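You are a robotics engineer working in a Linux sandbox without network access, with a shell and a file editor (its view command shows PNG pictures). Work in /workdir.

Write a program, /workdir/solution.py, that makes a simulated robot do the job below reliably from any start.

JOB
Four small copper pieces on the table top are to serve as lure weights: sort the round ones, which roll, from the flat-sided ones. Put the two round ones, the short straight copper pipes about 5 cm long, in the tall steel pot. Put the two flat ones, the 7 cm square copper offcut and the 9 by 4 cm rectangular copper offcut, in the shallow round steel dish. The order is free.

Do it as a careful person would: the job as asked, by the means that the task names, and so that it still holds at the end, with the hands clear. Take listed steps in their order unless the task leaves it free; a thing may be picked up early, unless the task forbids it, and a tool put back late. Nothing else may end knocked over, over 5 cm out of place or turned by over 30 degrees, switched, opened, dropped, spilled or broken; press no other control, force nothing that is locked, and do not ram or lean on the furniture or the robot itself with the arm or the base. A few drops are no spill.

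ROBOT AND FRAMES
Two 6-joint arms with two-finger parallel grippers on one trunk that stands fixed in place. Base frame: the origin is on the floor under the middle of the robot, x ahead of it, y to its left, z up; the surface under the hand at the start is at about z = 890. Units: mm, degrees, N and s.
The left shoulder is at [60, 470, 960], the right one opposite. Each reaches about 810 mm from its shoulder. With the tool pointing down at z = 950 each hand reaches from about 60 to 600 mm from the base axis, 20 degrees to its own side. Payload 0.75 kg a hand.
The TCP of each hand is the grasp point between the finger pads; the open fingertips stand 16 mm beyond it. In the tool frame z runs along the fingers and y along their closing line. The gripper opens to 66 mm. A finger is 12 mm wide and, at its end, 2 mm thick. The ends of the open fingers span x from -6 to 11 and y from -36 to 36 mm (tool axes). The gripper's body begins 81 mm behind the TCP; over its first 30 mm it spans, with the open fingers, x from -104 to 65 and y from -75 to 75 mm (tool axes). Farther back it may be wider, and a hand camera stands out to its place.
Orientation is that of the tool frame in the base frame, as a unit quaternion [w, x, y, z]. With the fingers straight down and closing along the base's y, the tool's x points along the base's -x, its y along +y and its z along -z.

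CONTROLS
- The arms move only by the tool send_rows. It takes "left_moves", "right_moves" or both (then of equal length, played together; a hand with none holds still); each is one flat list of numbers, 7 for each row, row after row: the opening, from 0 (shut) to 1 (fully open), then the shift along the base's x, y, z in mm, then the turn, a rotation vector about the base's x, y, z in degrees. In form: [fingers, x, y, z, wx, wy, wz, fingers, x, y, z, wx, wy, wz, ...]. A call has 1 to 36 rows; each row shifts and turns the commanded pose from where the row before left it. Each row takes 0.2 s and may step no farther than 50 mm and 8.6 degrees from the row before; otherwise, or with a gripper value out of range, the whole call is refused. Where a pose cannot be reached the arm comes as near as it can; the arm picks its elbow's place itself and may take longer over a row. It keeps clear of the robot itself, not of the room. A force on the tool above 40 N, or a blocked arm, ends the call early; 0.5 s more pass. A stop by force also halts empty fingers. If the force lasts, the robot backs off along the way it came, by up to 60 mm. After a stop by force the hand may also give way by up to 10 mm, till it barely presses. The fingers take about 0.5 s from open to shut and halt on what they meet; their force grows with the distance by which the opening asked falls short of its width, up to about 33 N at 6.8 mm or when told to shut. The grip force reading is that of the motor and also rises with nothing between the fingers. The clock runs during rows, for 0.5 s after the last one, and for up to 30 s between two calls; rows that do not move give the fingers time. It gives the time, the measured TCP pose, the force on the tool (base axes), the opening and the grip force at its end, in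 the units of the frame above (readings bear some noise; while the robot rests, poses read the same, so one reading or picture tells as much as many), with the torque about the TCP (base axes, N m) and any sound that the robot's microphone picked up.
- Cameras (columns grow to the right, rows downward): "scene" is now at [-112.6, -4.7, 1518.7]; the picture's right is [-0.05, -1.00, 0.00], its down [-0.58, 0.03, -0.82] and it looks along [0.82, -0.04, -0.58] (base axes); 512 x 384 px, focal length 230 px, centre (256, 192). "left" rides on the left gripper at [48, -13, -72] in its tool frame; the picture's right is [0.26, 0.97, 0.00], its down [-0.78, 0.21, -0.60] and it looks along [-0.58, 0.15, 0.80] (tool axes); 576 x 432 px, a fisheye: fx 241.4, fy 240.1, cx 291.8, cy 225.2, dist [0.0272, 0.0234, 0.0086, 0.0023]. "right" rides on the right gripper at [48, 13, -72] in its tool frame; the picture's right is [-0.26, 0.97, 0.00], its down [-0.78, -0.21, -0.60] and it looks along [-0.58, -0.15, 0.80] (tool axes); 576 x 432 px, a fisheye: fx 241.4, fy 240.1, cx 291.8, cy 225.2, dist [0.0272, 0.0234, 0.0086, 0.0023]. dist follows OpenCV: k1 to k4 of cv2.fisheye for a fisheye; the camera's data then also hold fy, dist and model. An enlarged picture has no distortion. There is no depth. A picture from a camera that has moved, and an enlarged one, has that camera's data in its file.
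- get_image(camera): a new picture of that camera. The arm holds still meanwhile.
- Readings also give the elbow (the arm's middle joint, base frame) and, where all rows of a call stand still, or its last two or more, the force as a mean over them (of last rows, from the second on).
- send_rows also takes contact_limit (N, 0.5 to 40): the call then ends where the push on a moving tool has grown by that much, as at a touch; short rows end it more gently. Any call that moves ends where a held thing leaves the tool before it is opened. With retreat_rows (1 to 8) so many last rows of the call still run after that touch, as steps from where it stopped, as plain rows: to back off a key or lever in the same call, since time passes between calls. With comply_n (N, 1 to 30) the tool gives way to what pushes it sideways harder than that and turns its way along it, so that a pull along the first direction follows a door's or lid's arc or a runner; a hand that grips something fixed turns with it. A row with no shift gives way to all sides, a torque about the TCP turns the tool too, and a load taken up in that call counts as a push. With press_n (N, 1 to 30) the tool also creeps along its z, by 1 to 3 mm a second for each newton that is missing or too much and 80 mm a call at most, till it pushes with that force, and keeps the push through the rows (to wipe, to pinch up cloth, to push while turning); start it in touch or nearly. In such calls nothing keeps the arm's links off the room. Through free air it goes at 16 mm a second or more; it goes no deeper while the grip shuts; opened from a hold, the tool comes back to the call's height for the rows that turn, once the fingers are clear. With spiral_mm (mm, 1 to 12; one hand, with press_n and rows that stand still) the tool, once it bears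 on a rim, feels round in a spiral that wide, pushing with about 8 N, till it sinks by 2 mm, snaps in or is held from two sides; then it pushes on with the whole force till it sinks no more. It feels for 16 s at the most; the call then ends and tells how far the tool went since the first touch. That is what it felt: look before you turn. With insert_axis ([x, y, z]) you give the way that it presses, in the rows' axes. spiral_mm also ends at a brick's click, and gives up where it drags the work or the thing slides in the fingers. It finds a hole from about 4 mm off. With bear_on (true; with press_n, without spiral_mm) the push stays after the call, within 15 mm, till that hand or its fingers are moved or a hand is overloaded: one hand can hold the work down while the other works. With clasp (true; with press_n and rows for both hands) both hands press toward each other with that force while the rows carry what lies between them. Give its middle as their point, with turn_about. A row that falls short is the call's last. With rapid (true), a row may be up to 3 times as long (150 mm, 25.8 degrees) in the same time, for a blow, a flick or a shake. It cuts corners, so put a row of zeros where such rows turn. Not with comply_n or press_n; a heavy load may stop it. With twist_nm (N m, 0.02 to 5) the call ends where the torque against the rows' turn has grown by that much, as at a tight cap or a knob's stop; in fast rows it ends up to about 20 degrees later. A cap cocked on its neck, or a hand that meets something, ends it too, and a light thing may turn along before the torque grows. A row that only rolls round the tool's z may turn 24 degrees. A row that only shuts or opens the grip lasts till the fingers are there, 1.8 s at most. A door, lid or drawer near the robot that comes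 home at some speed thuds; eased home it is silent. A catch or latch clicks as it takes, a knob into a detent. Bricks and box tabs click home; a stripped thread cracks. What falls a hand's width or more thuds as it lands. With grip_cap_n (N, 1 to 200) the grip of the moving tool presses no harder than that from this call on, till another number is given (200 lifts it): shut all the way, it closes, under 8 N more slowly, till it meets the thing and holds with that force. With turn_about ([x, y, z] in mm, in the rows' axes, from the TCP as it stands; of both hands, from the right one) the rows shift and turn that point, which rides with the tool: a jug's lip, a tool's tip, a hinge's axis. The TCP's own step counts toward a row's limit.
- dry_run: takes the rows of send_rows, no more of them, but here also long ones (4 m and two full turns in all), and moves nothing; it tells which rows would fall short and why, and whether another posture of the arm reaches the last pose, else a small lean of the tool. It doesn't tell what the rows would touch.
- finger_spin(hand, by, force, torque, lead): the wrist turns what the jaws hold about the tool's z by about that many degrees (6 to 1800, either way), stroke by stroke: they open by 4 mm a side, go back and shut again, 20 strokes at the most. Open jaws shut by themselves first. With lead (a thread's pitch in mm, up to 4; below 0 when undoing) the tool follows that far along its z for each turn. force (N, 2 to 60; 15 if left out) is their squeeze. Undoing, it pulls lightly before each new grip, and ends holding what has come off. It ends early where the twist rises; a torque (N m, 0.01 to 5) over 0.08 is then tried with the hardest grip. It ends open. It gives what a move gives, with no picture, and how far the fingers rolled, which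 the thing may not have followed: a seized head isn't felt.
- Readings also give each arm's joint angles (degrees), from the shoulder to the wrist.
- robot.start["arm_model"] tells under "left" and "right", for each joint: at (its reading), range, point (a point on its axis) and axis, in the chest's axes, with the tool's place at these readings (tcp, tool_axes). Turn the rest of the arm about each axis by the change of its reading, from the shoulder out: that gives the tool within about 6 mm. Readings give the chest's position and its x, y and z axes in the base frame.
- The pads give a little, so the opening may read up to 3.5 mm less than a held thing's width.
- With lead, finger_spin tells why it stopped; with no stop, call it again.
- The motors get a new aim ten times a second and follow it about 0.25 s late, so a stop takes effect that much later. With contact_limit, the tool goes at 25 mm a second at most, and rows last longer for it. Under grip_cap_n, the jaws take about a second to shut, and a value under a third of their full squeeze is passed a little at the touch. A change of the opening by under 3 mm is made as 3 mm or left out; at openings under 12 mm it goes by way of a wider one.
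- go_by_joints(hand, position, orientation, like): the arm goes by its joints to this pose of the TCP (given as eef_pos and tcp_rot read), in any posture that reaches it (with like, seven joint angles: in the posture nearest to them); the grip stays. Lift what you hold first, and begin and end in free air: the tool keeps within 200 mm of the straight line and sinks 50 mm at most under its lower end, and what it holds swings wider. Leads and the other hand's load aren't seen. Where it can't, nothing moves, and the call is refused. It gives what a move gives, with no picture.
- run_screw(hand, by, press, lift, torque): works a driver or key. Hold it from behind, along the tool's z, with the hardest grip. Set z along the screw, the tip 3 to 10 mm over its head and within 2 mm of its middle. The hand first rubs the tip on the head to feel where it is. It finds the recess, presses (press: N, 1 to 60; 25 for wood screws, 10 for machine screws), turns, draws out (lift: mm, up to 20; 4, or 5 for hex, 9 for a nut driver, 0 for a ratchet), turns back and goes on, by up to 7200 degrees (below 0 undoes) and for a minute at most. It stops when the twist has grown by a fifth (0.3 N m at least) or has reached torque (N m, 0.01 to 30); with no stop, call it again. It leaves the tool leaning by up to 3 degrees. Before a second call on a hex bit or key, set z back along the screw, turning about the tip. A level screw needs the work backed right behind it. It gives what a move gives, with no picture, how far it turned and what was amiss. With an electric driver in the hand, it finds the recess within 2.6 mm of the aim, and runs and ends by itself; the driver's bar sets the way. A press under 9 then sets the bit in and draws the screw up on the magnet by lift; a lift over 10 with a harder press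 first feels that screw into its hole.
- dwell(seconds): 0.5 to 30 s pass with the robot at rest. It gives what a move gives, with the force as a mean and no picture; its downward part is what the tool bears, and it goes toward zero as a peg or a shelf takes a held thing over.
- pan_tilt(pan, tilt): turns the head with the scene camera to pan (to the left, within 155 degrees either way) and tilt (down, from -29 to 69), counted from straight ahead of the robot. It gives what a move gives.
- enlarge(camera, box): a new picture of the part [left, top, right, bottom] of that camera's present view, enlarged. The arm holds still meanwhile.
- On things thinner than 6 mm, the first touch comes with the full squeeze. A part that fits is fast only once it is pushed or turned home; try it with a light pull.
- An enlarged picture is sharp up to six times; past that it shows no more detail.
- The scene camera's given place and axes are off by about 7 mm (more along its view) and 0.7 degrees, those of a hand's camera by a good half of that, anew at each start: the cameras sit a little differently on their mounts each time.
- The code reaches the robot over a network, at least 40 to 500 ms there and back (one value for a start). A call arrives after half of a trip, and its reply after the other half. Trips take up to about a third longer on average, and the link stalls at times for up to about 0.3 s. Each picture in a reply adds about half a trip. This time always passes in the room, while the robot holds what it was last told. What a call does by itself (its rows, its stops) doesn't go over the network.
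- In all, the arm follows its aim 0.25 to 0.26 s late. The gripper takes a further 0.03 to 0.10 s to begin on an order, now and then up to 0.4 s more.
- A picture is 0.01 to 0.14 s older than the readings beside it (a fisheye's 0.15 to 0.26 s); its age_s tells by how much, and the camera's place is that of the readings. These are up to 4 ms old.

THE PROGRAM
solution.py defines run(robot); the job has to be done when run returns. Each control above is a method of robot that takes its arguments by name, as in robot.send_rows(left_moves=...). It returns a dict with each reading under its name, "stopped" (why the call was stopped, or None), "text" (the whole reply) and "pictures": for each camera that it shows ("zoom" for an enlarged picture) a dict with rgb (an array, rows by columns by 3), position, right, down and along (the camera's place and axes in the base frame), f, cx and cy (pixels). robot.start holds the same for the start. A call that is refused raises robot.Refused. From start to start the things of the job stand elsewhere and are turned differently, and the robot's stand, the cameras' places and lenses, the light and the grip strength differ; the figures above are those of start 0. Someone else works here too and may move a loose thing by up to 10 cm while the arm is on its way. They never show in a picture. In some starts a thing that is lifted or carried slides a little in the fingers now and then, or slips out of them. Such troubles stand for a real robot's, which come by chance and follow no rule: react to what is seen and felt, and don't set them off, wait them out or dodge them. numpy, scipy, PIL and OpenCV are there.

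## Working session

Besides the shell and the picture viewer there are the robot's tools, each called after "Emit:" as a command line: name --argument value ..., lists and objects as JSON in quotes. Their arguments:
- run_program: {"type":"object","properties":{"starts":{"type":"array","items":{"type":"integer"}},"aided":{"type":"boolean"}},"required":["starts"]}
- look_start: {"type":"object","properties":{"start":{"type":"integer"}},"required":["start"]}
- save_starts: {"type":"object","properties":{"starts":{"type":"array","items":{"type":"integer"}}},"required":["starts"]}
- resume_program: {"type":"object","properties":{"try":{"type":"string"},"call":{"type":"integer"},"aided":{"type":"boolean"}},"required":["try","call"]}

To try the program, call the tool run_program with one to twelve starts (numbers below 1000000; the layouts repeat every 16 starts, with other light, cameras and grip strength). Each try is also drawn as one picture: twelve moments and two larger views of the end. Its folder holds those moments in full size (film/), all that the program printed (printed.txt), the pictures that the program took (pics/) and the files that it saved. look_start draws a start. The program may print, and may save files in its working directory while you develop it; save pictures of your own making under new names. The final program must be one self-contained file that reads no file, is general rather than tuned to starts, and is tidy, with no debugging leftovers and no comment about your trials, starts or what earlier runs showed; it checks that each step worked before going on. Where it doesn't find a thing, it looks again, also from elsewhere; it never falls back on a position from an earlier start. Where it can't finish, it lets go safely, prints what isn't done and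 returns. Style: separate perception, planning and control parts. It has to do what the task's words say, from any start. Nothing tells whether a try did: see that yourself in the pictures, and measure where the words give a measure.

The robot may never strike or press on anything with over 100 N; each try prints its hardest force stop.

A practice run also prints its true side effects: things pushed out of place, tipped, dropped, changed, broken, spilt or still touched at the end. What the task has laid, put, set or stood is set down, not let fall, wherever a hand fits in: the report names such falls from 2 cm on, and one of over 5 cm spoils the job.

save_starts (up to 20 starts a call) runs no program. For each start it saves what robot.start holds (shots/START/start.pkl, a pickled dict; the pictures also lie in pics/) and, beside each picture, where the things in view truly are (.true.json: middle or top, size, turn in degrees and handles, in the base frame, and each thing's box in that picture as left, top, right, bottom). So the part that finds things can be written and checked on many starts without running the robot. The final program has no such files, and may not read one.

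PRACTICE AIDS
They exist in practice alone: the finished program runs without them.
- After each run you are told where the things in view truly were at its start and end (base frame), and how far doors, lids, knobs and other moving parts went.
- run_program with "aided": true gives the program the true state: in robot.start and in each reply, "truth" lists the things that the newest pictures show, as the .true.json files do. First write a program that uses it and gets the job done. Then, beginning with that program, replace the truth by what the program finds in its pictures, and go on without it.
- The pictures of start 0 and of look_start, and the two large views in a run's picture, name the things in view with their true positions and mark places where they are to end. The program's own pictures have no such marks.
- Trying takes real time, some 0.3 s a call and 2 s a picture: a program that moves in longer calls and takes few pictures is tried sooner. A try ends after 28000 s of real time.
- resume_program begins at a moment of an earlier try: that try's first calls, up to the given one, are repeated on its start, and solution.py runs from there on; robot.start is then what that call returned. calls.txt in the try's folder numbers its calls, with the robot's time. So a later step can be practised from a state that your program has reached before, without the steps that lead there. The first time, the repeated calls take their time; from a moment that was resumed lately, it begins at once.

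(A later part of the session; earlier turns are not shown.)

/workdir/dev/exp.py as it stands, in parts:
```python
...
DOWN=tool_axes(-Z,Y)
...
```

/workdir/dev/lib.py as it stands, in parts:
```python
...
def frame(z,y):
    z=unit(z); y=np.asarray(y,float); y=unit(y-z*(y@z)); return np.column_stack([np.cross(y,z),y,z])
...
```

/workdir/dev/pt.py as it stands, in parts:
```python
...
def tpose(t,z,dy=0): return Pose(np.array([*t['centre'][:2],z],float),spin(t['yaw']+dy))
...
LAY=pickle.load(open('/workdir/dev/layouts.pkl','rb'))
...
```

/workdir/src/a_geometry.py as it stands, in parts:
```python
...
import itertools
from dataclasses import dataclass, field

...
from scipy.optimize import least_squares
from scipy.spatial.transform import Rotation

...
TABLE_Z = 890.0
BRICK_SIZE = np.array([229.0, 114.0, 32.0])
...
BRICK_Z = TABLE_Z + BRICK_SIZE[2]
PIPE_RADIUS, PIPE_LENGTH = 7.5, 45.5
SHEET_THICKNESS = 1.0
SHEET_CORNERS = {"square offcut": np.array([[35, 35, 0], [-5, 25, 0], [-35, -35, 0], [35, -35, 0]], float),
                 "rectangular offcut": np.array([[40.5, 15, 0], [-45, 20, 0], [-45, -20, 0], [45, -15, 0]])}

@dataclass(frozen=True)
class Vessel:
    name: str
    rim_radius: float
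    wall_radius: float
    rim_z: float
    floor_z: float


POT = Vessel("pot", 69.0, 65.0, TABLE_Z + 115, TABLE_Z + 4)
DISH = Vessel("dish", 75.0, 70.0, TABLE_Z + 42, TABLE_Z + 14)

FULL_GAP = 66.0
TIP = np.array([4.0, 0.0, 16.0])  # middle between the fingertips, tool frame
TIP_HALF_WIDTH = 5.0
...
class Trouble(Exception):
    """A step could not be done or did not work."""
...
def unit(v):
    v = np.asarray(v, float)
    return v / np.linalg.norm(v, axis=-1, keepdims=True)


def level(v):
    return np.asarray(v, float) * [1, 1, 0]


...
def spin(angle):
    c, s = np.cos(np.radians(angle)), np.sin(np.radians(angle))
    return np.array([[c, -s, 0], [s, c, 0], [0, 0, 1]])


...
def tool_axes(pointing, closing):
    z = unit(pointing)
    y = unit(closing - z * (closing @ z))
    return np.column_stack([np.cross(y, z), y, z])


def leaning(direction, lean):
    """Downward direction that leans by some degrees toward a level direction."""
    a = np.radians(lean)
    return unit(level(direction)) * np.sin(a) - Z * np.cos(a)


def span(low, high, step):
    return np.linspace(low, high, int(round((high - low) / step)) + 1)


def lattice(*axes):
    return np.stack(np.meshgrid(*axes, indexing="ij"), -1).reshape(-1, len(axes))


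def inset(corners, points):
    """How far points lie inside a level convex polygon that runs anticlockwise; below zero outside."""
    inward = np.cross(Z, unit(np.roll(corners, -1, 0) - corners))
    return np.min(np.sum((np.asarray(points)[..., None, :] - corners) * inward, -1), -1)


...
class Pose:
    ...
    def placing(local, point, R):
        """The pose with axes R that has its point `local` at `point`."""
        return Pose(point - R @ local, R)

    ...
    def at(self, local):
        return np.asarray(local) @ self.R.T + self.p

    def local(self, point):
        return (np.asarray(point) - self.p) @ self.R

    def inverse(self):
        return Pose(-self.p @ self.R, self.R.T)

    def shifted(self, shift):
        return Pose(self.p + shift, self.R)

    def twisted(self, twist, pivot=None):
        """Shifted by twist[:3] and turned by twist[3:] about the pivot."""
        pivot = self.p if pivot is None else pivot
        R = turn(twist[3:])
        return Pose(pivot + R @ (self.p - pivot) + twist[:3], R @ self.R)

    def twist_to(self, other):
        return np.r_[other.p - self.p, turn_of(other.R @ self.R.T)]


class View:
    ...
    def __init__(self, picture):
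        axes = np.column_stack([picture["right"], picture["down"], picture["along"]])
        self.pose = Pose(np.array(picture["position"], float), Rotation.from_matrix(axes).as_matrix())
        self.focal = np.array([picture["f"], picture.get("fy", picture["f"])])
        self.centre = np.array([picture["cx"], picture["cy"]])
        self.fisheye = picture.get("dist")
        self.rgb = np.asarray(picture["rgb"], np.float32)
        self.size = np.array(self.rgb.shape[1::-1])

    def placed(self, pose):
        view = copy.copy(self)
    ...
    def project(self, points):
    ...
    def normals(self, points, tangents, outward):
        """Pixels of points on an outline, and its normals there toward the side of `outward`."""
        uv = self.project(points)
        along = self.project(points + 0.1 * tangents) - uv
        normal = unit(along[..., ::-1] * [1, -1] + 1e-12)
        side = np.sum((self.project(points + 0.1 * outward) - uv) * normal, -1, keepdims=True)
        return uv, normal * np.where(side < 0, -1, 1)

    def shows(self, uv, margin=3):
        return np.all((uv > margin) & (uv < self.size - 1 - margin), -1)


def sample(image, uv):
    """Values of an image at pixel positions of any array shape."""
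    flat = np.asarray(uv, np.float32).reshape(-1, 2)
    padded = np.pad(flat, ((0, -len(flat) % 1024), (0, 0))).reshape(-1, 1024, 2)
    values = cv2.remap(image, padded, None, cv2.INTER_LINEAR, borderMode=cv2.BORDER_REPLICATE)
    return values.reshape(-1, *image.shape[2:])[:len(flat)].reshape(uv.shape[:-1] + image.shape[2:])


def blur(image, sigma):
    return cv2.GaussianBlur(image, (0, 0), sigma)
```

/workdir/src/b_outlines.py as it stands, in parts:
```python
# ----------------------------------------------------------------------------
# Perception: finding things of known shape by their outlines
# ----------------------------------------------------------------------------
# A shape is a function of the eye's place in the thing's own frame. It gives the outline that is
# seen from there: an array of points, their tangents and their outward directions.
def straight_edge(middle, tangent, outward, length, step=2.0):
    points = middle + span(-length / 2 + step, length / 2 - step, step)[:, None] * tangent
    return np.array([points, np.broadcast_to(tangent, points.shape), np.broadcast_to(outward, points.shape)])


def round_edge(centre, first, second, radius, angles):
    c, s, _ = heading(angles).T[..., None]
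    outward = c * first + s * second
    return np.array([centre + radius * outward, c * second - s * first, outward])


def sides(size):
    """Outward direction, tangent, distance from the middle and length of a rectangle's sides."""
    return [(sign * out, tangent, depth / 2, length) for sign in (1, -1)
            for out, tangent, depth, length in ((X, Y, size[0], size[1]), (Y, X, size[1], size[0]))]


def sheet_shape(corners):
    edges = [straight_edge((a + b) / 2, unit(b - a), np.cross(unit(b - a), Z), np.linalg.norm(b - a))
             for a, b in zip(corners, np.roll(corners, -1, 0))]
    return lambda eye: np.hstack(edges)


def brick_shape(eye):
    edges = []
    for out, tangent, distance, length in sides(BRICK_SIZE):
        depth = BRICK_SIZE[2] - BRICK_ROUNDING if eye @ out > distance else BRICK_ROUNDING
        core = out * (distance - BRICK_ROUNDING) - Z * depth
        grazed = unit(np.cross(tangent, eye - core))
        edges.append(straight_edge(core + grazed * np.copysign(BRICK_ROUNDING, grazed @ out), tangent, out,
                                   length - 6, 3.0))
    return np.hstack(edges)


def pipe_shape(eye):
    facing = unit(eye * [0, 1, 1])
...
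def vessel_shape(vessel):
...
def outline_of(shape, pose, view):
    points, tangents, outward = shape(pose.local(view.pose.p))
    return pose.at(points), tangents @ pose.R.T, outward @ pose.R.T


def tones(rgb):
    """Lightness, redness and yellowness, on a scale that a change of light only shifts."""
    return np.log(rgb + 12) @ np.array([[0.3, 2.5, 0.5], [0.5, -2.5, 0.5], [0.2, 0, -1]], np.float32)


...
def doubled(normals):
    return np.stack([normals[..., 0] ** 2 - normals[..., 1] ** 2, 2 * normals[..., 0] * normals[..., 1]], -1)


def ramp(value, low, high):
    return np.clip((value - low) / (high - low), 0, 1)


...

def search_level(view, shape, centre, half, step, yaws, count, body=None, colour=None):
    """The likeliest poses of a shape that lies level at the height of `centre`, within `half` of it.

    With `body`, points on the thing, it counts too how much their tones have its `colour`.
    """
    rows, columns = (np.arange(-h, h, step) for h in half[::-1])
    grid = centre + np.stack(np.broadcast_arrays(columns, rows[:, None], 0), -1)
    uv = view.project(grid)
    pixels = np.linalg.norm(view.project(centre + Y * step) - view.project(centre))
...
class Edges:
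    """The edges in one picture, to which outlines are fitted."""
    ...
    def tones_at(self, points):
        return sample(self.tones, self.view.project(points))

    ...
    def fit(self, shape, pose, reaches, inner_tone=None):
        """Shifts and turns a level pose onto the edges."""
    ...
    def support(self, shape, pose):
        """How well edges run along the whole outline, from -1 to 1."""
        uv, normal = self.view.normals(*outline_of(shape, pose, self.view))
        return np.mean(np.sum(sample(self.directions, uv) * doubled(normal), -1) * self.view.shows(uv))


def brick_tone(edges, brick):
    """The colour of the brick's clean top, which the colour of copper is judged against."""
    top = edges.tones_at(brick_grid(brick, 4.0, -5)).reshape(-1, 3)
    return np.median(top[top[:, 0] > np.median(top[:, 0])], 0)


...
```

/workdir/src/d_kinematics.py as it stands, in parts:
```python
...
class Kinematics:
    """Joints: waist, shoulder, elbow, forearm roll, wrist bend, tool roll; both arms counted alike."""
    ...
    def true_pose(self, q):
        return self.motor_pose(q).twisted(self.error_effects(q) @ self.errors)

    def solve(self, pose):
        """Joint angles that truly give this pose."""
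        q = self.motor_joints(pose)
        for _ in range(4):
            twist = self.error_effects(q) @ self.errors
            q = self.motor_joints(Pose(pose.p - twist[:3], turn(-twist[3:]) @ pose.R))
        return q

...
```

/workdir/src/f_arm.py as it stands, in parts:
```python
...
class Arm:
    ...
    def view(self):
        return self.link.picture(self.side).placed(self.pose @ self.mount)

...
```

View /workdir/dev/m0.png

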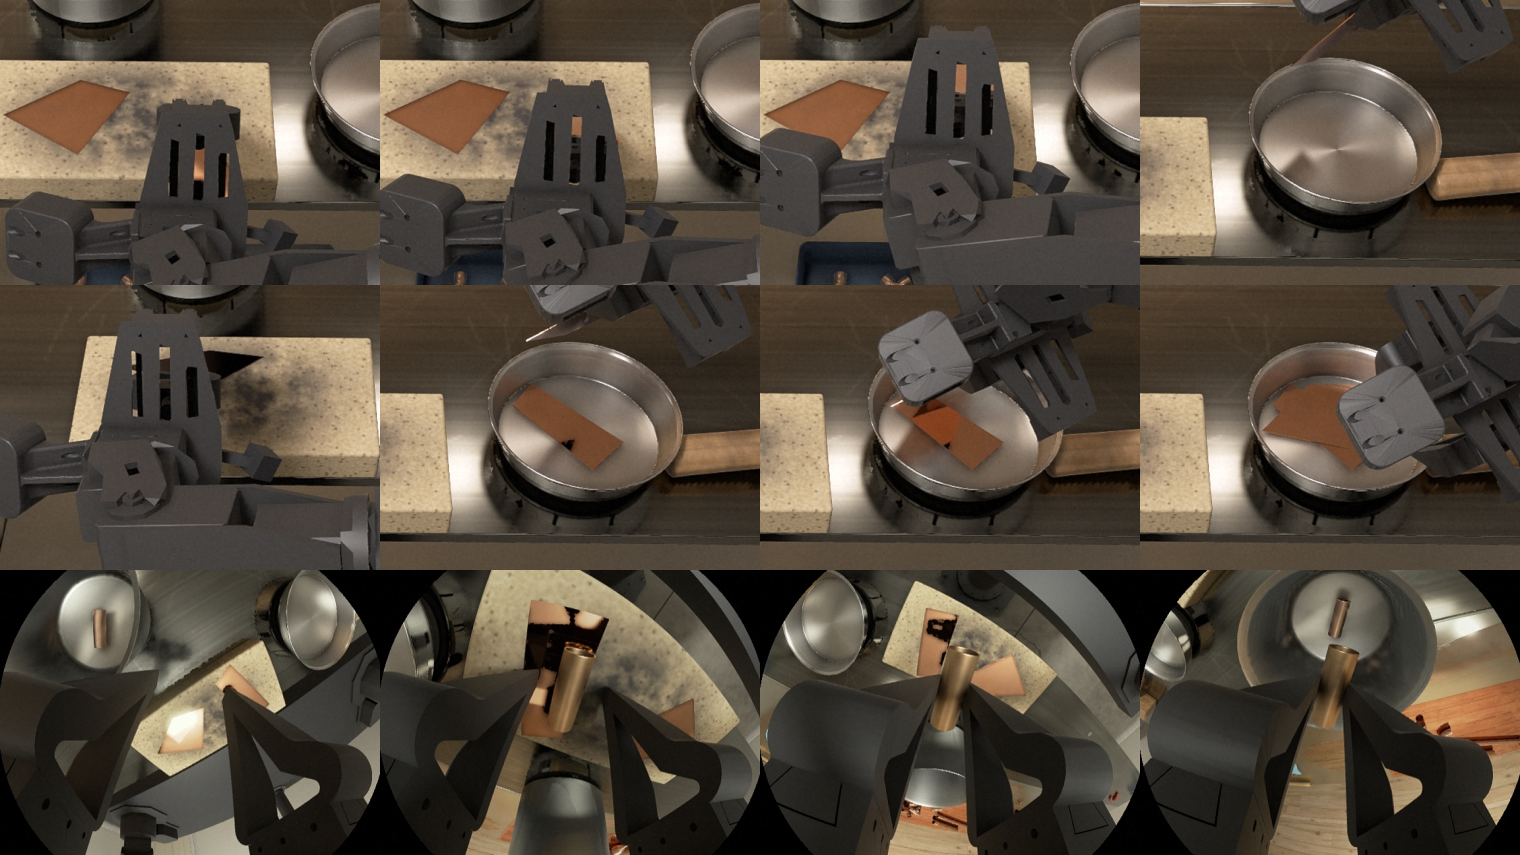

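```bash
cd /workdir; mv src/f_arm.py src/g_arm.py; mv src/d_kinematics.py src/e_kinematics.py
python3 - <<'EOF'
s=open('src/a_geometry.py').read()
a=s.index('@dataclass(frozen=True)\nclass Vessel'); b=s.index('FULL_GAP = 66.0')
s=s[:a]+'''@dataclass(frozen=True)
class Vessel:
    name: str
    rim_radius: float
    wall_radius: float
    floor_radius: float
    rim_z: float
    floor_z: float


POT = Vessel("pot", 69.0, 65.0, 63.0, TABLE_Z + 115, TABLE_Z + 4)
DISH = Vessel("dish", 75.0, 70.0, 63.0, TABLE_Z + 42, TABLE_Z + 14)

'''+s[b:]
s=s.replace('''        self.size = np.array(self.rgb.shape[1::-1])
''','''        self.size = np.array(self.rgb.shape[1::-1])
        self.blind = np.zeros(self.rgb.shape[:2], np.float32)
''')
s=s.replace('''        return np.all((uv > margin) & (uv < self.size - 1 - margin), -1)''','''        return np.all((uv > margin) & (uv < self.size - 1 - margin), -1) & (sample(self.blind, uv) < 0.5)''')
open('src/a_geometry.py','w').write(s)

s=open('src/b_outlines.py').read()
a=s.index('def ramp'); b=s.index('def search_level')
s=s[:a]+s[b:]
s=s.replace('''        """How well edges run along the whole outline, from -1 to 1."""
        uv, normal = self.view.normals(*outline_of(shape, pose, self.view))
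        return np.mean(np.sum(sample(self.directions, uv) * doubled(normal), -1) * self.view.shows(uv))
''','''        """How well edges run along the outline, from -1 to 1; up to half of it may be out of sight."""
        uv, normal = self.view.normals(*outline_of(shape, pose, self.view))
        shown = self.view.shows(uv)
        return np.sum(sample(self.directions, uv)[shown] * doubled(normal[shown])) / max(shown.sum(), len(uv) / 2)
''')
a=s.index('def brick_tone'); tail=s[a:]; s=s[:a].rstrip()+'\n\n\n'
open('src/b_outlines.py','w').write(s)
open('src/c_things.py','w').write('''# ----------------------------------------------------------------------------
# Perception: the brick, the pot, the dish and the copper pieces
# ----------------------------------------------------------------------------
def ramp(value, low, high):
    return np.clip((value - low) / (high - low), 0, 1)


class PipeKind:
    """A pipe's frame lies at its middle, with x along it."""

    name, rise = "pipe", PIPE_RADIUS
    step, yaws, least_support, least_score = 0.8, span(0, 176, 4), 0.62, 1.12
    shape = staticmethod(pipe_shape)
    body = lattice(span(-18, 18, 3), span(-6, 6, 2), [0])
    hull = np.vstack([round_edge(X * x, Y, Z, PIPE_RADIUS, span(0, 315, 45))[0]
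                      for x in np.linspace(-PIPE_LENGTH / 2, PIPE_LENGTH / 2, 5)])

    @staticmethod
    def colour(tone):
        """How much a tone, counted from the brick's, looks like pipe and not like its redder mirror image."""
        coppery = np.maximum(ramp(tone[..., 1], 0, 0.15), 0.7 * ramp(tone[..., 0], 0, 0.2))
        return coppery - ramp(tone[..., 1], 0.6, 1.1) * (0.5 + 1.5 * ramp(-tone[..., 0], 0.6, 1.1))


class SheetKind:
    """A sheet's frame lies on its top face, at its centre of weight."""

    rise = SHEET_THICKNESS
    step, yaws, least_support, least_score = 1.5, span(0, 356, 4), 0.55, 1.0

    def __init__(self, name, corners):
        moments = cv2.moments(corners[:, :2].astype(np.float32))
        self.name = name
        self.corners = corners - np.array([moments["m10"], moments["m01"], 0]) / moments["m00"]
        self.shape = sheet_shape(self.corners)
        self.hull = np.vstack([self.corners, self.shape(None)[0]])
        grid = lattice(span(-54, 54, 3), span(-54, 54, 3), [0])
        self.body = grid[inset(self.corners, grid) > 2]

    def upside_down(self):
        return SheetKind(self.name, self.corners[::-1] * [1, -1, 1])

    @staticmethod
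    def colour(tone):
        """How much a tone, counted from the brick's, looks like copper sheet."""
        return ramp(tone[..., 1], 0, 0.3)


PIPE = PipeKind()
SHEETS = [SheetKind(name, corners) for name, corners in SHEET_CORNERS.items()]


@dataclass
class Piece:
    """A copper piece; its pose is in the base frame, or in the tool frame while it is held."""

    kind: object
    pose: Pose

    @property
    def hull(self):
        return self.pose.at(self.kind.hull)

    @property
    def corners(self):
        return self.pose.at(self.kind.corners)


@dataclass
class Scene:
    brick: Pose  # middle of the top; x along the brick, y away from the robot
    vessels: dict  # middle of each rim
    pipes: list = field(default_factory=list)
    sheets: list = field(default_factory=list)

    def within_brick(self, points):
        """How far points lie inside the brick's outline."""
        return np.min(BRICK_SIZE[:2] / 2 - np.abs(self.brick.local(points)[..., :2]), -1)


'''+tail+'''

def find_brick(view, centre, half):
    edges = Edges(view)
    guesses = search_level(view, brick_shape, centre + Z * (BRICK_Z - centre[2]), half, 3.0, span(-180, -5, 5), 4)
    brick = max((edges.fit(brick_shape, guess, (2, 1.5)) for guess in guesses),
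                key=lambda pose: edges.support(brick_shape, pose))
    return brick if edges.support(brick_shape, brick) > 0.7 else None


def find_vessel(view, vessel, centre, half, taken=()):
    """The middle of a vessel's rim; rims that the picture shows at the `taken` points are passed over."""
    edges, shape = Edges(view), vessel_shape(vessel)
    rims = [edges.fit(shape, guess, (2, 1.5))
            for guess in search_level(view, shape, centre + Z * (vessel.rim_z - centre[2]), half, 2.5, [0], 5)]
    rims = [rim for rim in rims if edges.support(shape, rim) > 0.55
            and all(unit(rim.p - view.pose.p) @ unit(point - view.pose.p) < np.cos(0.06) for point in taken)]
    return max(rims, key=lambda rim: edges.support(shape, rim)).p if rims else None


def find_pieces(edges, kind, tone, centre, half, most=1):
    """Scores and pieces of a kind that lie on the level surface through `centre`, the best first."""
    def colour(seen):
        return kind.colour(seen - tone)

    found = []
    for guess in search_level(edges.view, kind.shape, centre + Z * kind.rise, half, kind.step, kind.yaws,
                              2 + 3 * most, kind.body, colour):
        pose = edges.fit(kind.shape, guess, (3 * kind.step, 2))
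        support = edges.support(kind.shape, pose)
        score = support + 0.5 * colour(edges.tones_at(pose.at(kind.body))).mean()
        if support > kind.least_support and score > kind.least_score:
            found.append((score, Piece(kind, pose)))
    return distinct(found)[:most]


def distinct(found):
    """Drops each find that lies where a better one does."""
    kept = []
    for score, piece in sorted(found, key=lambda find: -find[0]):
        body = level(piece.pose.at(piece.kind.body))
        if all(np.mean(cdist(body, level(other.pose.at(other.kind.body))).min(1) < 3) < 0.3 for _, other in kept):
            kept.append((score, piece))
    return kept


def copper_area(view, tone, middle, radius):
    """Square millimetres of copper colour on a level disc, and the share of the disc that is in sight."""
    disc = lattice(span(-radius, radius, 1), span(-radius, radius, 1), [0])
    uv = view.project(middle + disc[np.linalg.norm(disc, axis=1) < radius])
    shown = view.shows(uv)
    return np.sum(sample(blur(tones(view.rgb), 1), uv)[shown, 1] > tone[1] + 0.2), shown.mean()


''')
s=open('src/a_geometry.py').read()
s=s.replace('from scipy.spatial.transform','from scipy.spatial.distance import cdist\nfrom scipy.spatial.transform')
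open('src/a_geometry.py','w').write(s)
EOF
mv src/c_handeye.py src/d_handeye.py
cat > src/f_planning.py <<'EOF'
# ----------------------------------------------------------------------------
# Planning: room for the hand
# ----------------------------------------------------------------------------
def box_points(*limits, step=12.0):
    axes = [np.linspace(low, high, int((high - low) / step) + 2) for low, high in limits]
    points = lattice(*axes)
    return points[np.any((points == points.min(0)) | (points == points.max(0)), -1)]


def finger_points(gap, side):
    depth = span(0, 92, 4)[:, None]
    front = np.interp(depth, [0, 54, 66, 74, 77], [9, 20, 27, 27, 17])
    back = np.interp(depth, [0, 68, 74, 77], [-1, -30, -30, -24])
    x = back + (front - back) * span(0, 1, 0.25)
    faces = (gap / 2 + 0.1 * depth, gap / 2 + np.interp(depth, [0, 61, 92], [2.2, 27, 28]))
    return np.vstack([np.stack(np.broadcast_arrays(x, side * y, TIP[2] - depth), -1).reshape(-1, 3) for y in faces])


HAND_BODY = np.vstack([box_points((-30, 18), (-75, 75), (-105, -76)), box_points((15, 65), (-26, 26), (-92, -68)),
                       box_points((-104, -58), (-25, 25), (-135, -98)),
                       box_points((-40, 40), (-40, 40), (-230, -105), step=30)])


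def segment_distance(points, a, b):
    share = np.clip((points - a) @ (b - a) / ((b - a) @ (b - a)), 0, 1)
    return np.linalg.norm(points - a - share[..., None] * (b - a), axis=-1)


def free_space(scene, points, ignored=None):
    """The distance from each point to the nearest thing."""
    OTHER_THINGS_HEIGHT = 65
    known = scene.within_brick(points) > -160
    beyond = np.abs(scene.brick.local(points) + Z * BRICK_SIZE[2] / 2) - BRICK_SIZE / 2
    distances = [np.linalg.norm(np.maximum(beyond, 0), axis=-1) + np.minimum(beyond.max(-1), 0)]
    for vessel, rim in scene.vessels.items():
        section = np.stack([np.linalg.norm(level(points - rim), axis=-1), points[..., 2]], -1)
        foot, top = [vessel.floor_radius + 3, vessel.floor_z], [vessel.rim_radius - 2, vessel.rim_z - 2]
        distances.append(segment_distance(section, np.array(foot), np.array(top)) - (7 if vessel is POT else 3))
        within = section[..., 0] < vessel.rim_radius
        distances.append(np.where(within, points[..., 2] - vessel.floor_z, np.inf))
        known |= within
    for piece in scene.pipes + scene.sheets:
        known |= np.linalg.norm(level(points - piece.pose.p), axis=-1) < 80
        if piece.kind is PIPE and piece is not ignored:
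            distances.append(segment_distance(points, *piece.pose.at([X * PIPE_LENGTH / 2, -X * PIPE_LENGTH / 2]))
                             - PIPE_RADIUS)
    return np.min([points[..., 2] - TABLE_Z - np.where(known, 0, OTHER_THINGS_HEIGHT), *distances], 0)


def tip_of(gap, finger):
    """The tip of one finger (+1 or -1) in the tool frame."""
    return TIP + Y * finger * gap / 2


@dataclass
class Move:
    """Poses that the tool runs through, with the gap of the fingers at each."""

    poses: list
    gaps: list
    cost: float


class Planner:
    """Chooses moves that one arm can make in a scene."""

    def __init__(self, kin, scene):
        self.kin, self.scene = kin, scene

    def outward(self, point):
        return unit(level(point - self.kin.shoulder))

    def clearance(self, pose, gap, load=None, ignored=None):
        """Room beyond the margins, which grow from the fingertips to the wrist."""
        points = np.vstack([finger_points(gap, 1), finger_points(gap, -1), HAND_BODY])
        margins = np.interp(TIP[2] - points[:, 2], [0, 35, 90], [1, 3, 8])
        if load is not None:
            points, margins = np.vstack([points, load.hull]), np.r_[margins, np.full(len(load.hull), -0.5)]
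        return np.min(free_space(self.scene, pose.at(points), ignored) - margins)

    def strain(self, poses):
        """Grows as the arm nears its limits or twists its wrist; infinite out of reach."""
        joints = [self.kin.solve(pose) for pose in poses]
        slack = min(self.kin.slack(q) for q in joints)
        if slack < 0 or np.abs(np.diff(joints, axis=0)).max(initial=0) > 90:
            return np.inf
        return max(0, 14 - slack) + max(abs(q[5]) + abs(q[3]) for q in joints) / 60

    def best(self, moves, load=None, ignored=None):
        """The cheapest of some moves that the arm can reach and has room for, or None."""
        chosen = None
        for move in sorted(moves, key=lambda move: move.cost):
            if chosen and move.cost >= chosen.cost:
                break
            cost = move.cost + self.strain(move.poses)
            if cost < (chosen.cost if chosen else np.inf) and self.has_room(move, load, ignored):
                chosen = replace(move, cost=cost)
        return chosen

    def has_room(self, move, load, ignored):
        stations = list(zip(move.poses, move.gaps))
        return all(self.clearance(a.twisted(share * a.twist_to(b)), max(gap, next_gap), load, ignored) >= 0
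                   for (a, gap), (b, next_gap) in zip(stations, stations[1:] or stations)
                   for share in (1, 0.75, 0.5, 0.25, 0))

    def route(self, start, goal, gap, load=None):
        """Joint angles to swing through in turn, rising over whatever is in the way."""
        end = self.kin.solve(goal)
        ends = [self.kin.true_pose(start), goal]
        least = min(12, *(self.clearance(pose, gap, load) for pose in ends)) - 2
        for rise in (0, 30, 60, 90, 130, 180):
            top = min(pose.p[2] for pose in ends) + rise
            corners = [start, *(self.within_reach(pose.shifted(Z * (top - pose.p[2])))
                                for pose in ends if top > pose.p[2] + 10), end]
            if all(self.clearance(self.kin.true_pose(a + share * (b - a)), gap, load) >= least
                   for a, b in zip(corners, corners[1:]) for share in np.linspace(0, 1, int(np.abs(b - a).max() / 2) + 3)):
                return corners[1:]
        raise Trouble("there is no free way for the hand")

    def within_reach(self, pose):
        """Joint angles for a pose, drawn in toward the shoulder as far as need be."""
        for drawn in span(0, 200, 5):
            q = self.kin.solve(pose.shifted(-drawn * self.outward(pose.p)))
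            if q[2] > self.kin.limits[2, 0] + 3:
                break
        return q

    def viewpoint(self, target, height, lean=15.0, azimuth=0.0):
        """A pose above a point from which the hand camera sees it."""
        way = spin(azimuth) @ self.outward(target)
        moves = [Move([Pose(target + Z * (height + rise) - way * back, tool_axes(leaning(way, lean + more), np.cross(Z, way)))],
                      [FULL_GAP], (back + rise + more) / 5)
                 for back, rise, more in lattice(span(20, 140, 20), (0, 30), (0, 15))]
        move = self.best([move for move in moves if self.clearance(move.poses[0], FULL_GAP) > 25])
        return move and move.poses[0]


# ----------------------------------------------------------------------------
# Planning: the pipes
# ----------------------------------------------------------------------------
PIPE_GAP, PIPE_RELEASE_GAP = 36.0, 26.0


def pipe_grasps(pipe, gap):
    """Moves onto a lying pipe, with the tool upright or leaning along the pipe."""
    along, across = pipe.pose.R[:, 0], pipe.pose.R[:, 1]
    for lean, flip in lattice(span(-50, 50, 10), (1, -1)):
        R = tool_axes(leaning(along, lean), flip * across)
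        depth = PIPE_RADIUS - 1.6 - TIP_HALF_WIDTH * abs(np.sin(np.radians(lean)))
        grasp = Pose.placing(TIP, pipe.pose.p + R[:, 2] * depth / np.cos(np.radians(lean)), R)
        yield Move([grasp.shifted(-R[:, 2] * 45), grasp], [gap, gap], abs(lean) / 4)


def plan_pipe_grasp(planner, pipe):
    return next(filter(None, (planner.best(pipe_grasps(pipe, gap), ignored=pipe) for gap in (PIPE_GAP, 26.0))), None)


def plan_pot_entry(planner, load):
    """The move that takes a held pipe deepest into the pot; its cost is about the fall that is left."""
    rim = planner.scene.vessels[POT]
    way = planner.outward(rim)
    points = np.vstack([finger_points(PIPE_RELEASE_GAP, 1), finger_points(PIPE_RELEASE_GAP, -1), HAND_BODY, load.hull])
    moves = []
    for lean, flip, ahead in lattice(span(0, 70, 5), (1, -1), span(-30, 30, 5)):
        R = tool_axes(leaning(way, lean), flip * np.cross(Z, way))
        about_pipe = (points - load.pose.p) @ R.T + way * ahead
        off_wall = np.abs(np.linalg.norm(level(about_pipe), axis=1) - POT.rim_radius + 2)
        floor = np.where(off_wall < 15, POT.rim_z + np.sqrt(np.maximum(15 ** 2 - off_wall ** 2, 0)), POT.floor_z + 18)
        height = np.max(floor - about_pipe[:, 2])
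        release = Pose.placing(load.pose.p, level(rim + way * ahead) + Z * height, R)
        rise = max(POT.rim_z + 20 - (height + about_pipe[:, 2].min()), 5)
        if np.linalg.norm(level(release.at(load.hull) - rim), axis=1).max() < POT.floor_radius - 10:
            moves += [Move([release.shifted(Z * rise - way * back), release], [PIPE_RELEASE_GAP] * 2,
                           height - POT.floor_z - PIPE_RADIUS + back / 10) for back in (0, 15)]
    return planner.best(moves, load)


def resting_places(scene, pipe=None):
    """Pipes as they could lie on the brick: flat, clear of the others and well away from its edges."""
    for u, v, yaw in lattice(span(-80, 80, 16), span(-24, 24, 12), span(0, 165, 15)):
        pose = Pose(scene.brick.at([u, v, PIPE_RADIUS]), spin(yaw))
        line = pose.at(span(-20, 20, 10)[:, None] * X)
        insets = [inset(sheet.corners, line) for sheet in scene.sheets]
        if (all(depth.max() < -5 or depth.min() > 0 for depth in insets) and scene.within_brick(line).min() > 18
                and all(np.linalg.norm(other.pose.p - pose.p) > 60 for other in scene.pipes if other is not pipe)):
            yield Piece(PIPE, pose.shifted(Z * SHEET_THICKNESS * any(depth.min() > 0 for depth in insets)))


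def pipe_settings(place, load):
    """Moves that lay a held pipe down at a place."""
    for flip in (0, 180):
        tool = Pose(place.pose.p + Z * 0.5, place.pose.R @ spin(flip)) @ load.pose.inverse()
        yield Move([tool.shifted(-tool.R[:, 2] * 35), tool], [PIPE_RELEASE_GAP] * 2, 0)


def plan_pipe_rest(planner, load, pipe=None, taker=None):
    """A move that lays a held pipe on the brick, where the arm of `taker` can then pick it up."""
    scene, moves = planner.scene, []
    for place in resting_places(scene, pipe):
        cost = max(0, 45 - scene.within_brick(place.pose.p)) / 3
        if taker:
            aslant = abs(place.pose.R[:, 1] @ taker.outward(place.pose.p))
            cost += 10 * aslant + max(0, np.linalg.norm(place.pose.p - taker.kin.shoulder) - 540) / 8
        moves += [replace(move, cost=cost) for move in pipe_settings(place, load)]
    move = planner.best(moves, load, pipe)
    if move and taker:
        laid = Piece(PIPE, move.poses[-1] @ load.pose)
        return move if taker.best(pipe_grasps(laid, PIPE_GAP), ignored=pipe) else None
    return move


def held(piece, tool):
    return Piece(piece.kind, tool.inverse() @ piece.pose)


def plan_pipe(planners, pipe):
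    """The side that picks a pipe up, its grasp, and the planner of the other arm if that has to take over."""
    upright = held(pipe, next(move for move in pipe_grasps(pipe, PIPE_GAP) if move.cost == 0).poses[-1])
    options = []
    for side, planner in planners.items():
        grasp = plan_pipe_grasp(planner, pipe)
        if grasp is None:
            continue
        load = held(pipe, grasp.poses[-1])
        entry = plan_pot_entry(planner, load)
        if entry:
            options.append((grasp.cost + entry.cost, side, grasp, None))
        taker = next(other for other in planners.values() if other is not planner)
        entry = None if plan_pipe_grasp(taker, pipe) else plan_pot_entry(taker, upright)
        if entry and plan_pipe_rest(planner, load, pipe, taker):
            options.append((grasp.cost + entry.cost + 45, side, grasp, taker))
    if not options:
        raise Trouble("no arm can bring the pipe to the pot")
    return min(options, key=lambda option: option[0])[1:]


EOF
sed -i 's/from dataclasses import dataclass, field/from dataclasses import dataclass, field, replace/' src/a_geometry.py
cat > dev/q1.py <<'EOF'
from pt import *
st=pickle.load(open('/workdir/shots/0/start.pkl','rb'))
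KIN={h:Kinematics(st,h) for h in('left','right')}
def scene_of(T):
    sc=Scene(tpose(T['firebrick'],922),{POT:tpose(T['steel quench pot'],1005).p,DISH:tpose(T['steel parts dish'],932).p})
    sc.pipes=[Piece(PIPE,tpose(T[n],930.5,90)) for n in('p45','p46')]
    for k,n in zip(SHEETS,('sq','rect')):
        t=tpose(T[n],923); sc.sheets.append(Piece(k,Pose(t.at(SHEET_CORNERS[k.name][0]-k.corners[0]),t.R)))
    return sc
PARK={h:Pose(np.array([300,sg*400,1130.]),DOWN) for h,sg in(('left',1),('right',-1))}
if __name__=='__main__':
  for s,T in LAY.items():
    sc=scene_of(T); pl={h:Planner(k,sc) for h,k in KIN.items()}; out=[s]; t0=time.time()
    for pipe in sc.pipes:
        try:
            side,g,taker=plan_pipe(pl,pipe); p=pl[side]; load=held(pipe,g.poses[-1]); lean=lambda g:round(np.degrees(np.arccos(-g.R[2,2])))
            out+=['|',side,'lean',lean(g.poses[-1]),'c%.0f'%g.cost,len(p.route(p.kin.solve(PARK[side]),g.poses[0],36))]
            if taker:
                m=plan_pipe_rest(p,load,pipe,taker); laid=Piece(PIPE,m.poses[-1]@load.pose); out+=['RELAY',pipe.pose.p[:2],laid.pose.p[:2]]; p=taker
                g=p.best(pipe_grasps(laid,36),ignored=pipe); load=held(laid,g.poses[-1]); out+=['lean',lean(g.poses[-1])]
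            e=plan_pot_entry(p,load); q=p.kin.solve(e.poses[0])
            out+=['pot lean',lean(e.poses[-1]),'fall %.0f'%((e.poses[-1]@load.pose).p[2]-901.5),'slack %.0f'%p.kin.slack(q),'q6 %.0f'%q[5],len(p.route(p.kin.solve(g.poses[0]),e.poses[0],15,load))]
        except Trouble as e: out+=[e]
    print(*out,'%.1fs'%(time.time()-t0))
EOF
cd dev; python3 q1.py
```

```text
0 | left lean 0 c0 1 pot lean 60 fall 109 slack 15 q6 0 3 | right lean 20 c7 1 pot lean 50 fall 97 slack 16 q6 0 3 7.4s
1 | left lean 0 c0 1 pot lean 45 fall 96 slack 14 q6 -0 3 | left lean 10 c3 1 pot lean 45 fall 95 slack 15 q6 -0 2 6.5s
2 | left lean 0 c1 1 pot lean 20 fall 63 slack 9 q6 -0 2 | left lean 0 c2 1 pot lean 20 fall 63 slack 9 q6 0 2 4.8s
3 | right lean 20 c5 1 pot lean 30 fall 76 slack 14 q6 0 2 | right lean 0 c0 1 pot lean 30 fall 77 slack 12 q6 -0 2 4.9s
4 | left lean 0 c0 1 pot lean 30 fall 77 slack 12 q6 -0 2 | left lean 0 c2 1 pot lean 30 fall 77 slack 12 q6 -0 2 5.9s
5 | left lean 0 c0 1 pot lean 25 fall 69 slack 17 q6 0 2 | left lean 10 c4 1 pot lean 20 fall 62 slack 8 q6 0 2 4.1s
6 | left lean 0 c0 1 pot lean 35 fall 80 slack 16 q6 -0 2 | left lean 10 c3 1 pot lean 35 fall 80 slack 17 q6 -0 2 3.9s
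7 | left lean 0 c0 1 pot lean 55 fall 103 slack 14 q6 -0 3 | right lean 0 c1 1 pot lean 20 fall 63 slack 12 q6 0 2 5.2s
8 | left lean 0 c1 1 pot lean 10 fall 51 slack 10 q6 0 2 | left lean 20 c6 2 pot lean 10 fall 49 slack 9 q6 -0 2 2.9s
9 | right lean 30 c9 1 pot lean 40 fall 87 slack 15 q6 0 3 | right lean 0 c0 1 pot lean 40 fall 86 slack 13 q6 0 3 5.7s
10 | left lean 0 c0 1 pot lean 45 fall 96 slack 13 q6 -0 2 | left lean 0 c1 1 pot lean 45 fall 96 slack 13 q6 -0 3 8.0s
11 | left lean 0 c1 1 pot lean 40 fall 86 slack 15 q6 0 3 | left lean 0 c1 1 pot lean 40 fall 86 slack 15 q6 0 3 6.9s
12 | left lean 0 c1 1 pot lean 50 fall 99 slack 13 q6 -0 2 | left lean 0 c1 1 pot lean 50 fall 99 slack 13 q6 -0 3 7.0s
13 | left lean 0 c1 1 pot lean 45 fall 98 slack 15 q6 0 3 | right lean 20 c6 1 pot lean 50 fall 100 slack 14 q6 -0 2 7.2s
14 | right lean 30 c8 1 pot lean 50 fall 98 slack 13 q6 -0 2 | right lean 10 c3 1 pot lean 50 fall 100 slack 14 q6 -0 3 7.3s
15 | left lean 0 c1 1 pot lean 0 fall 42 slack 13 q6 0 2 | left lean 10 c4 1 pot lean 0 fall 42 slack 11 q6 -0 2 2.9s
```

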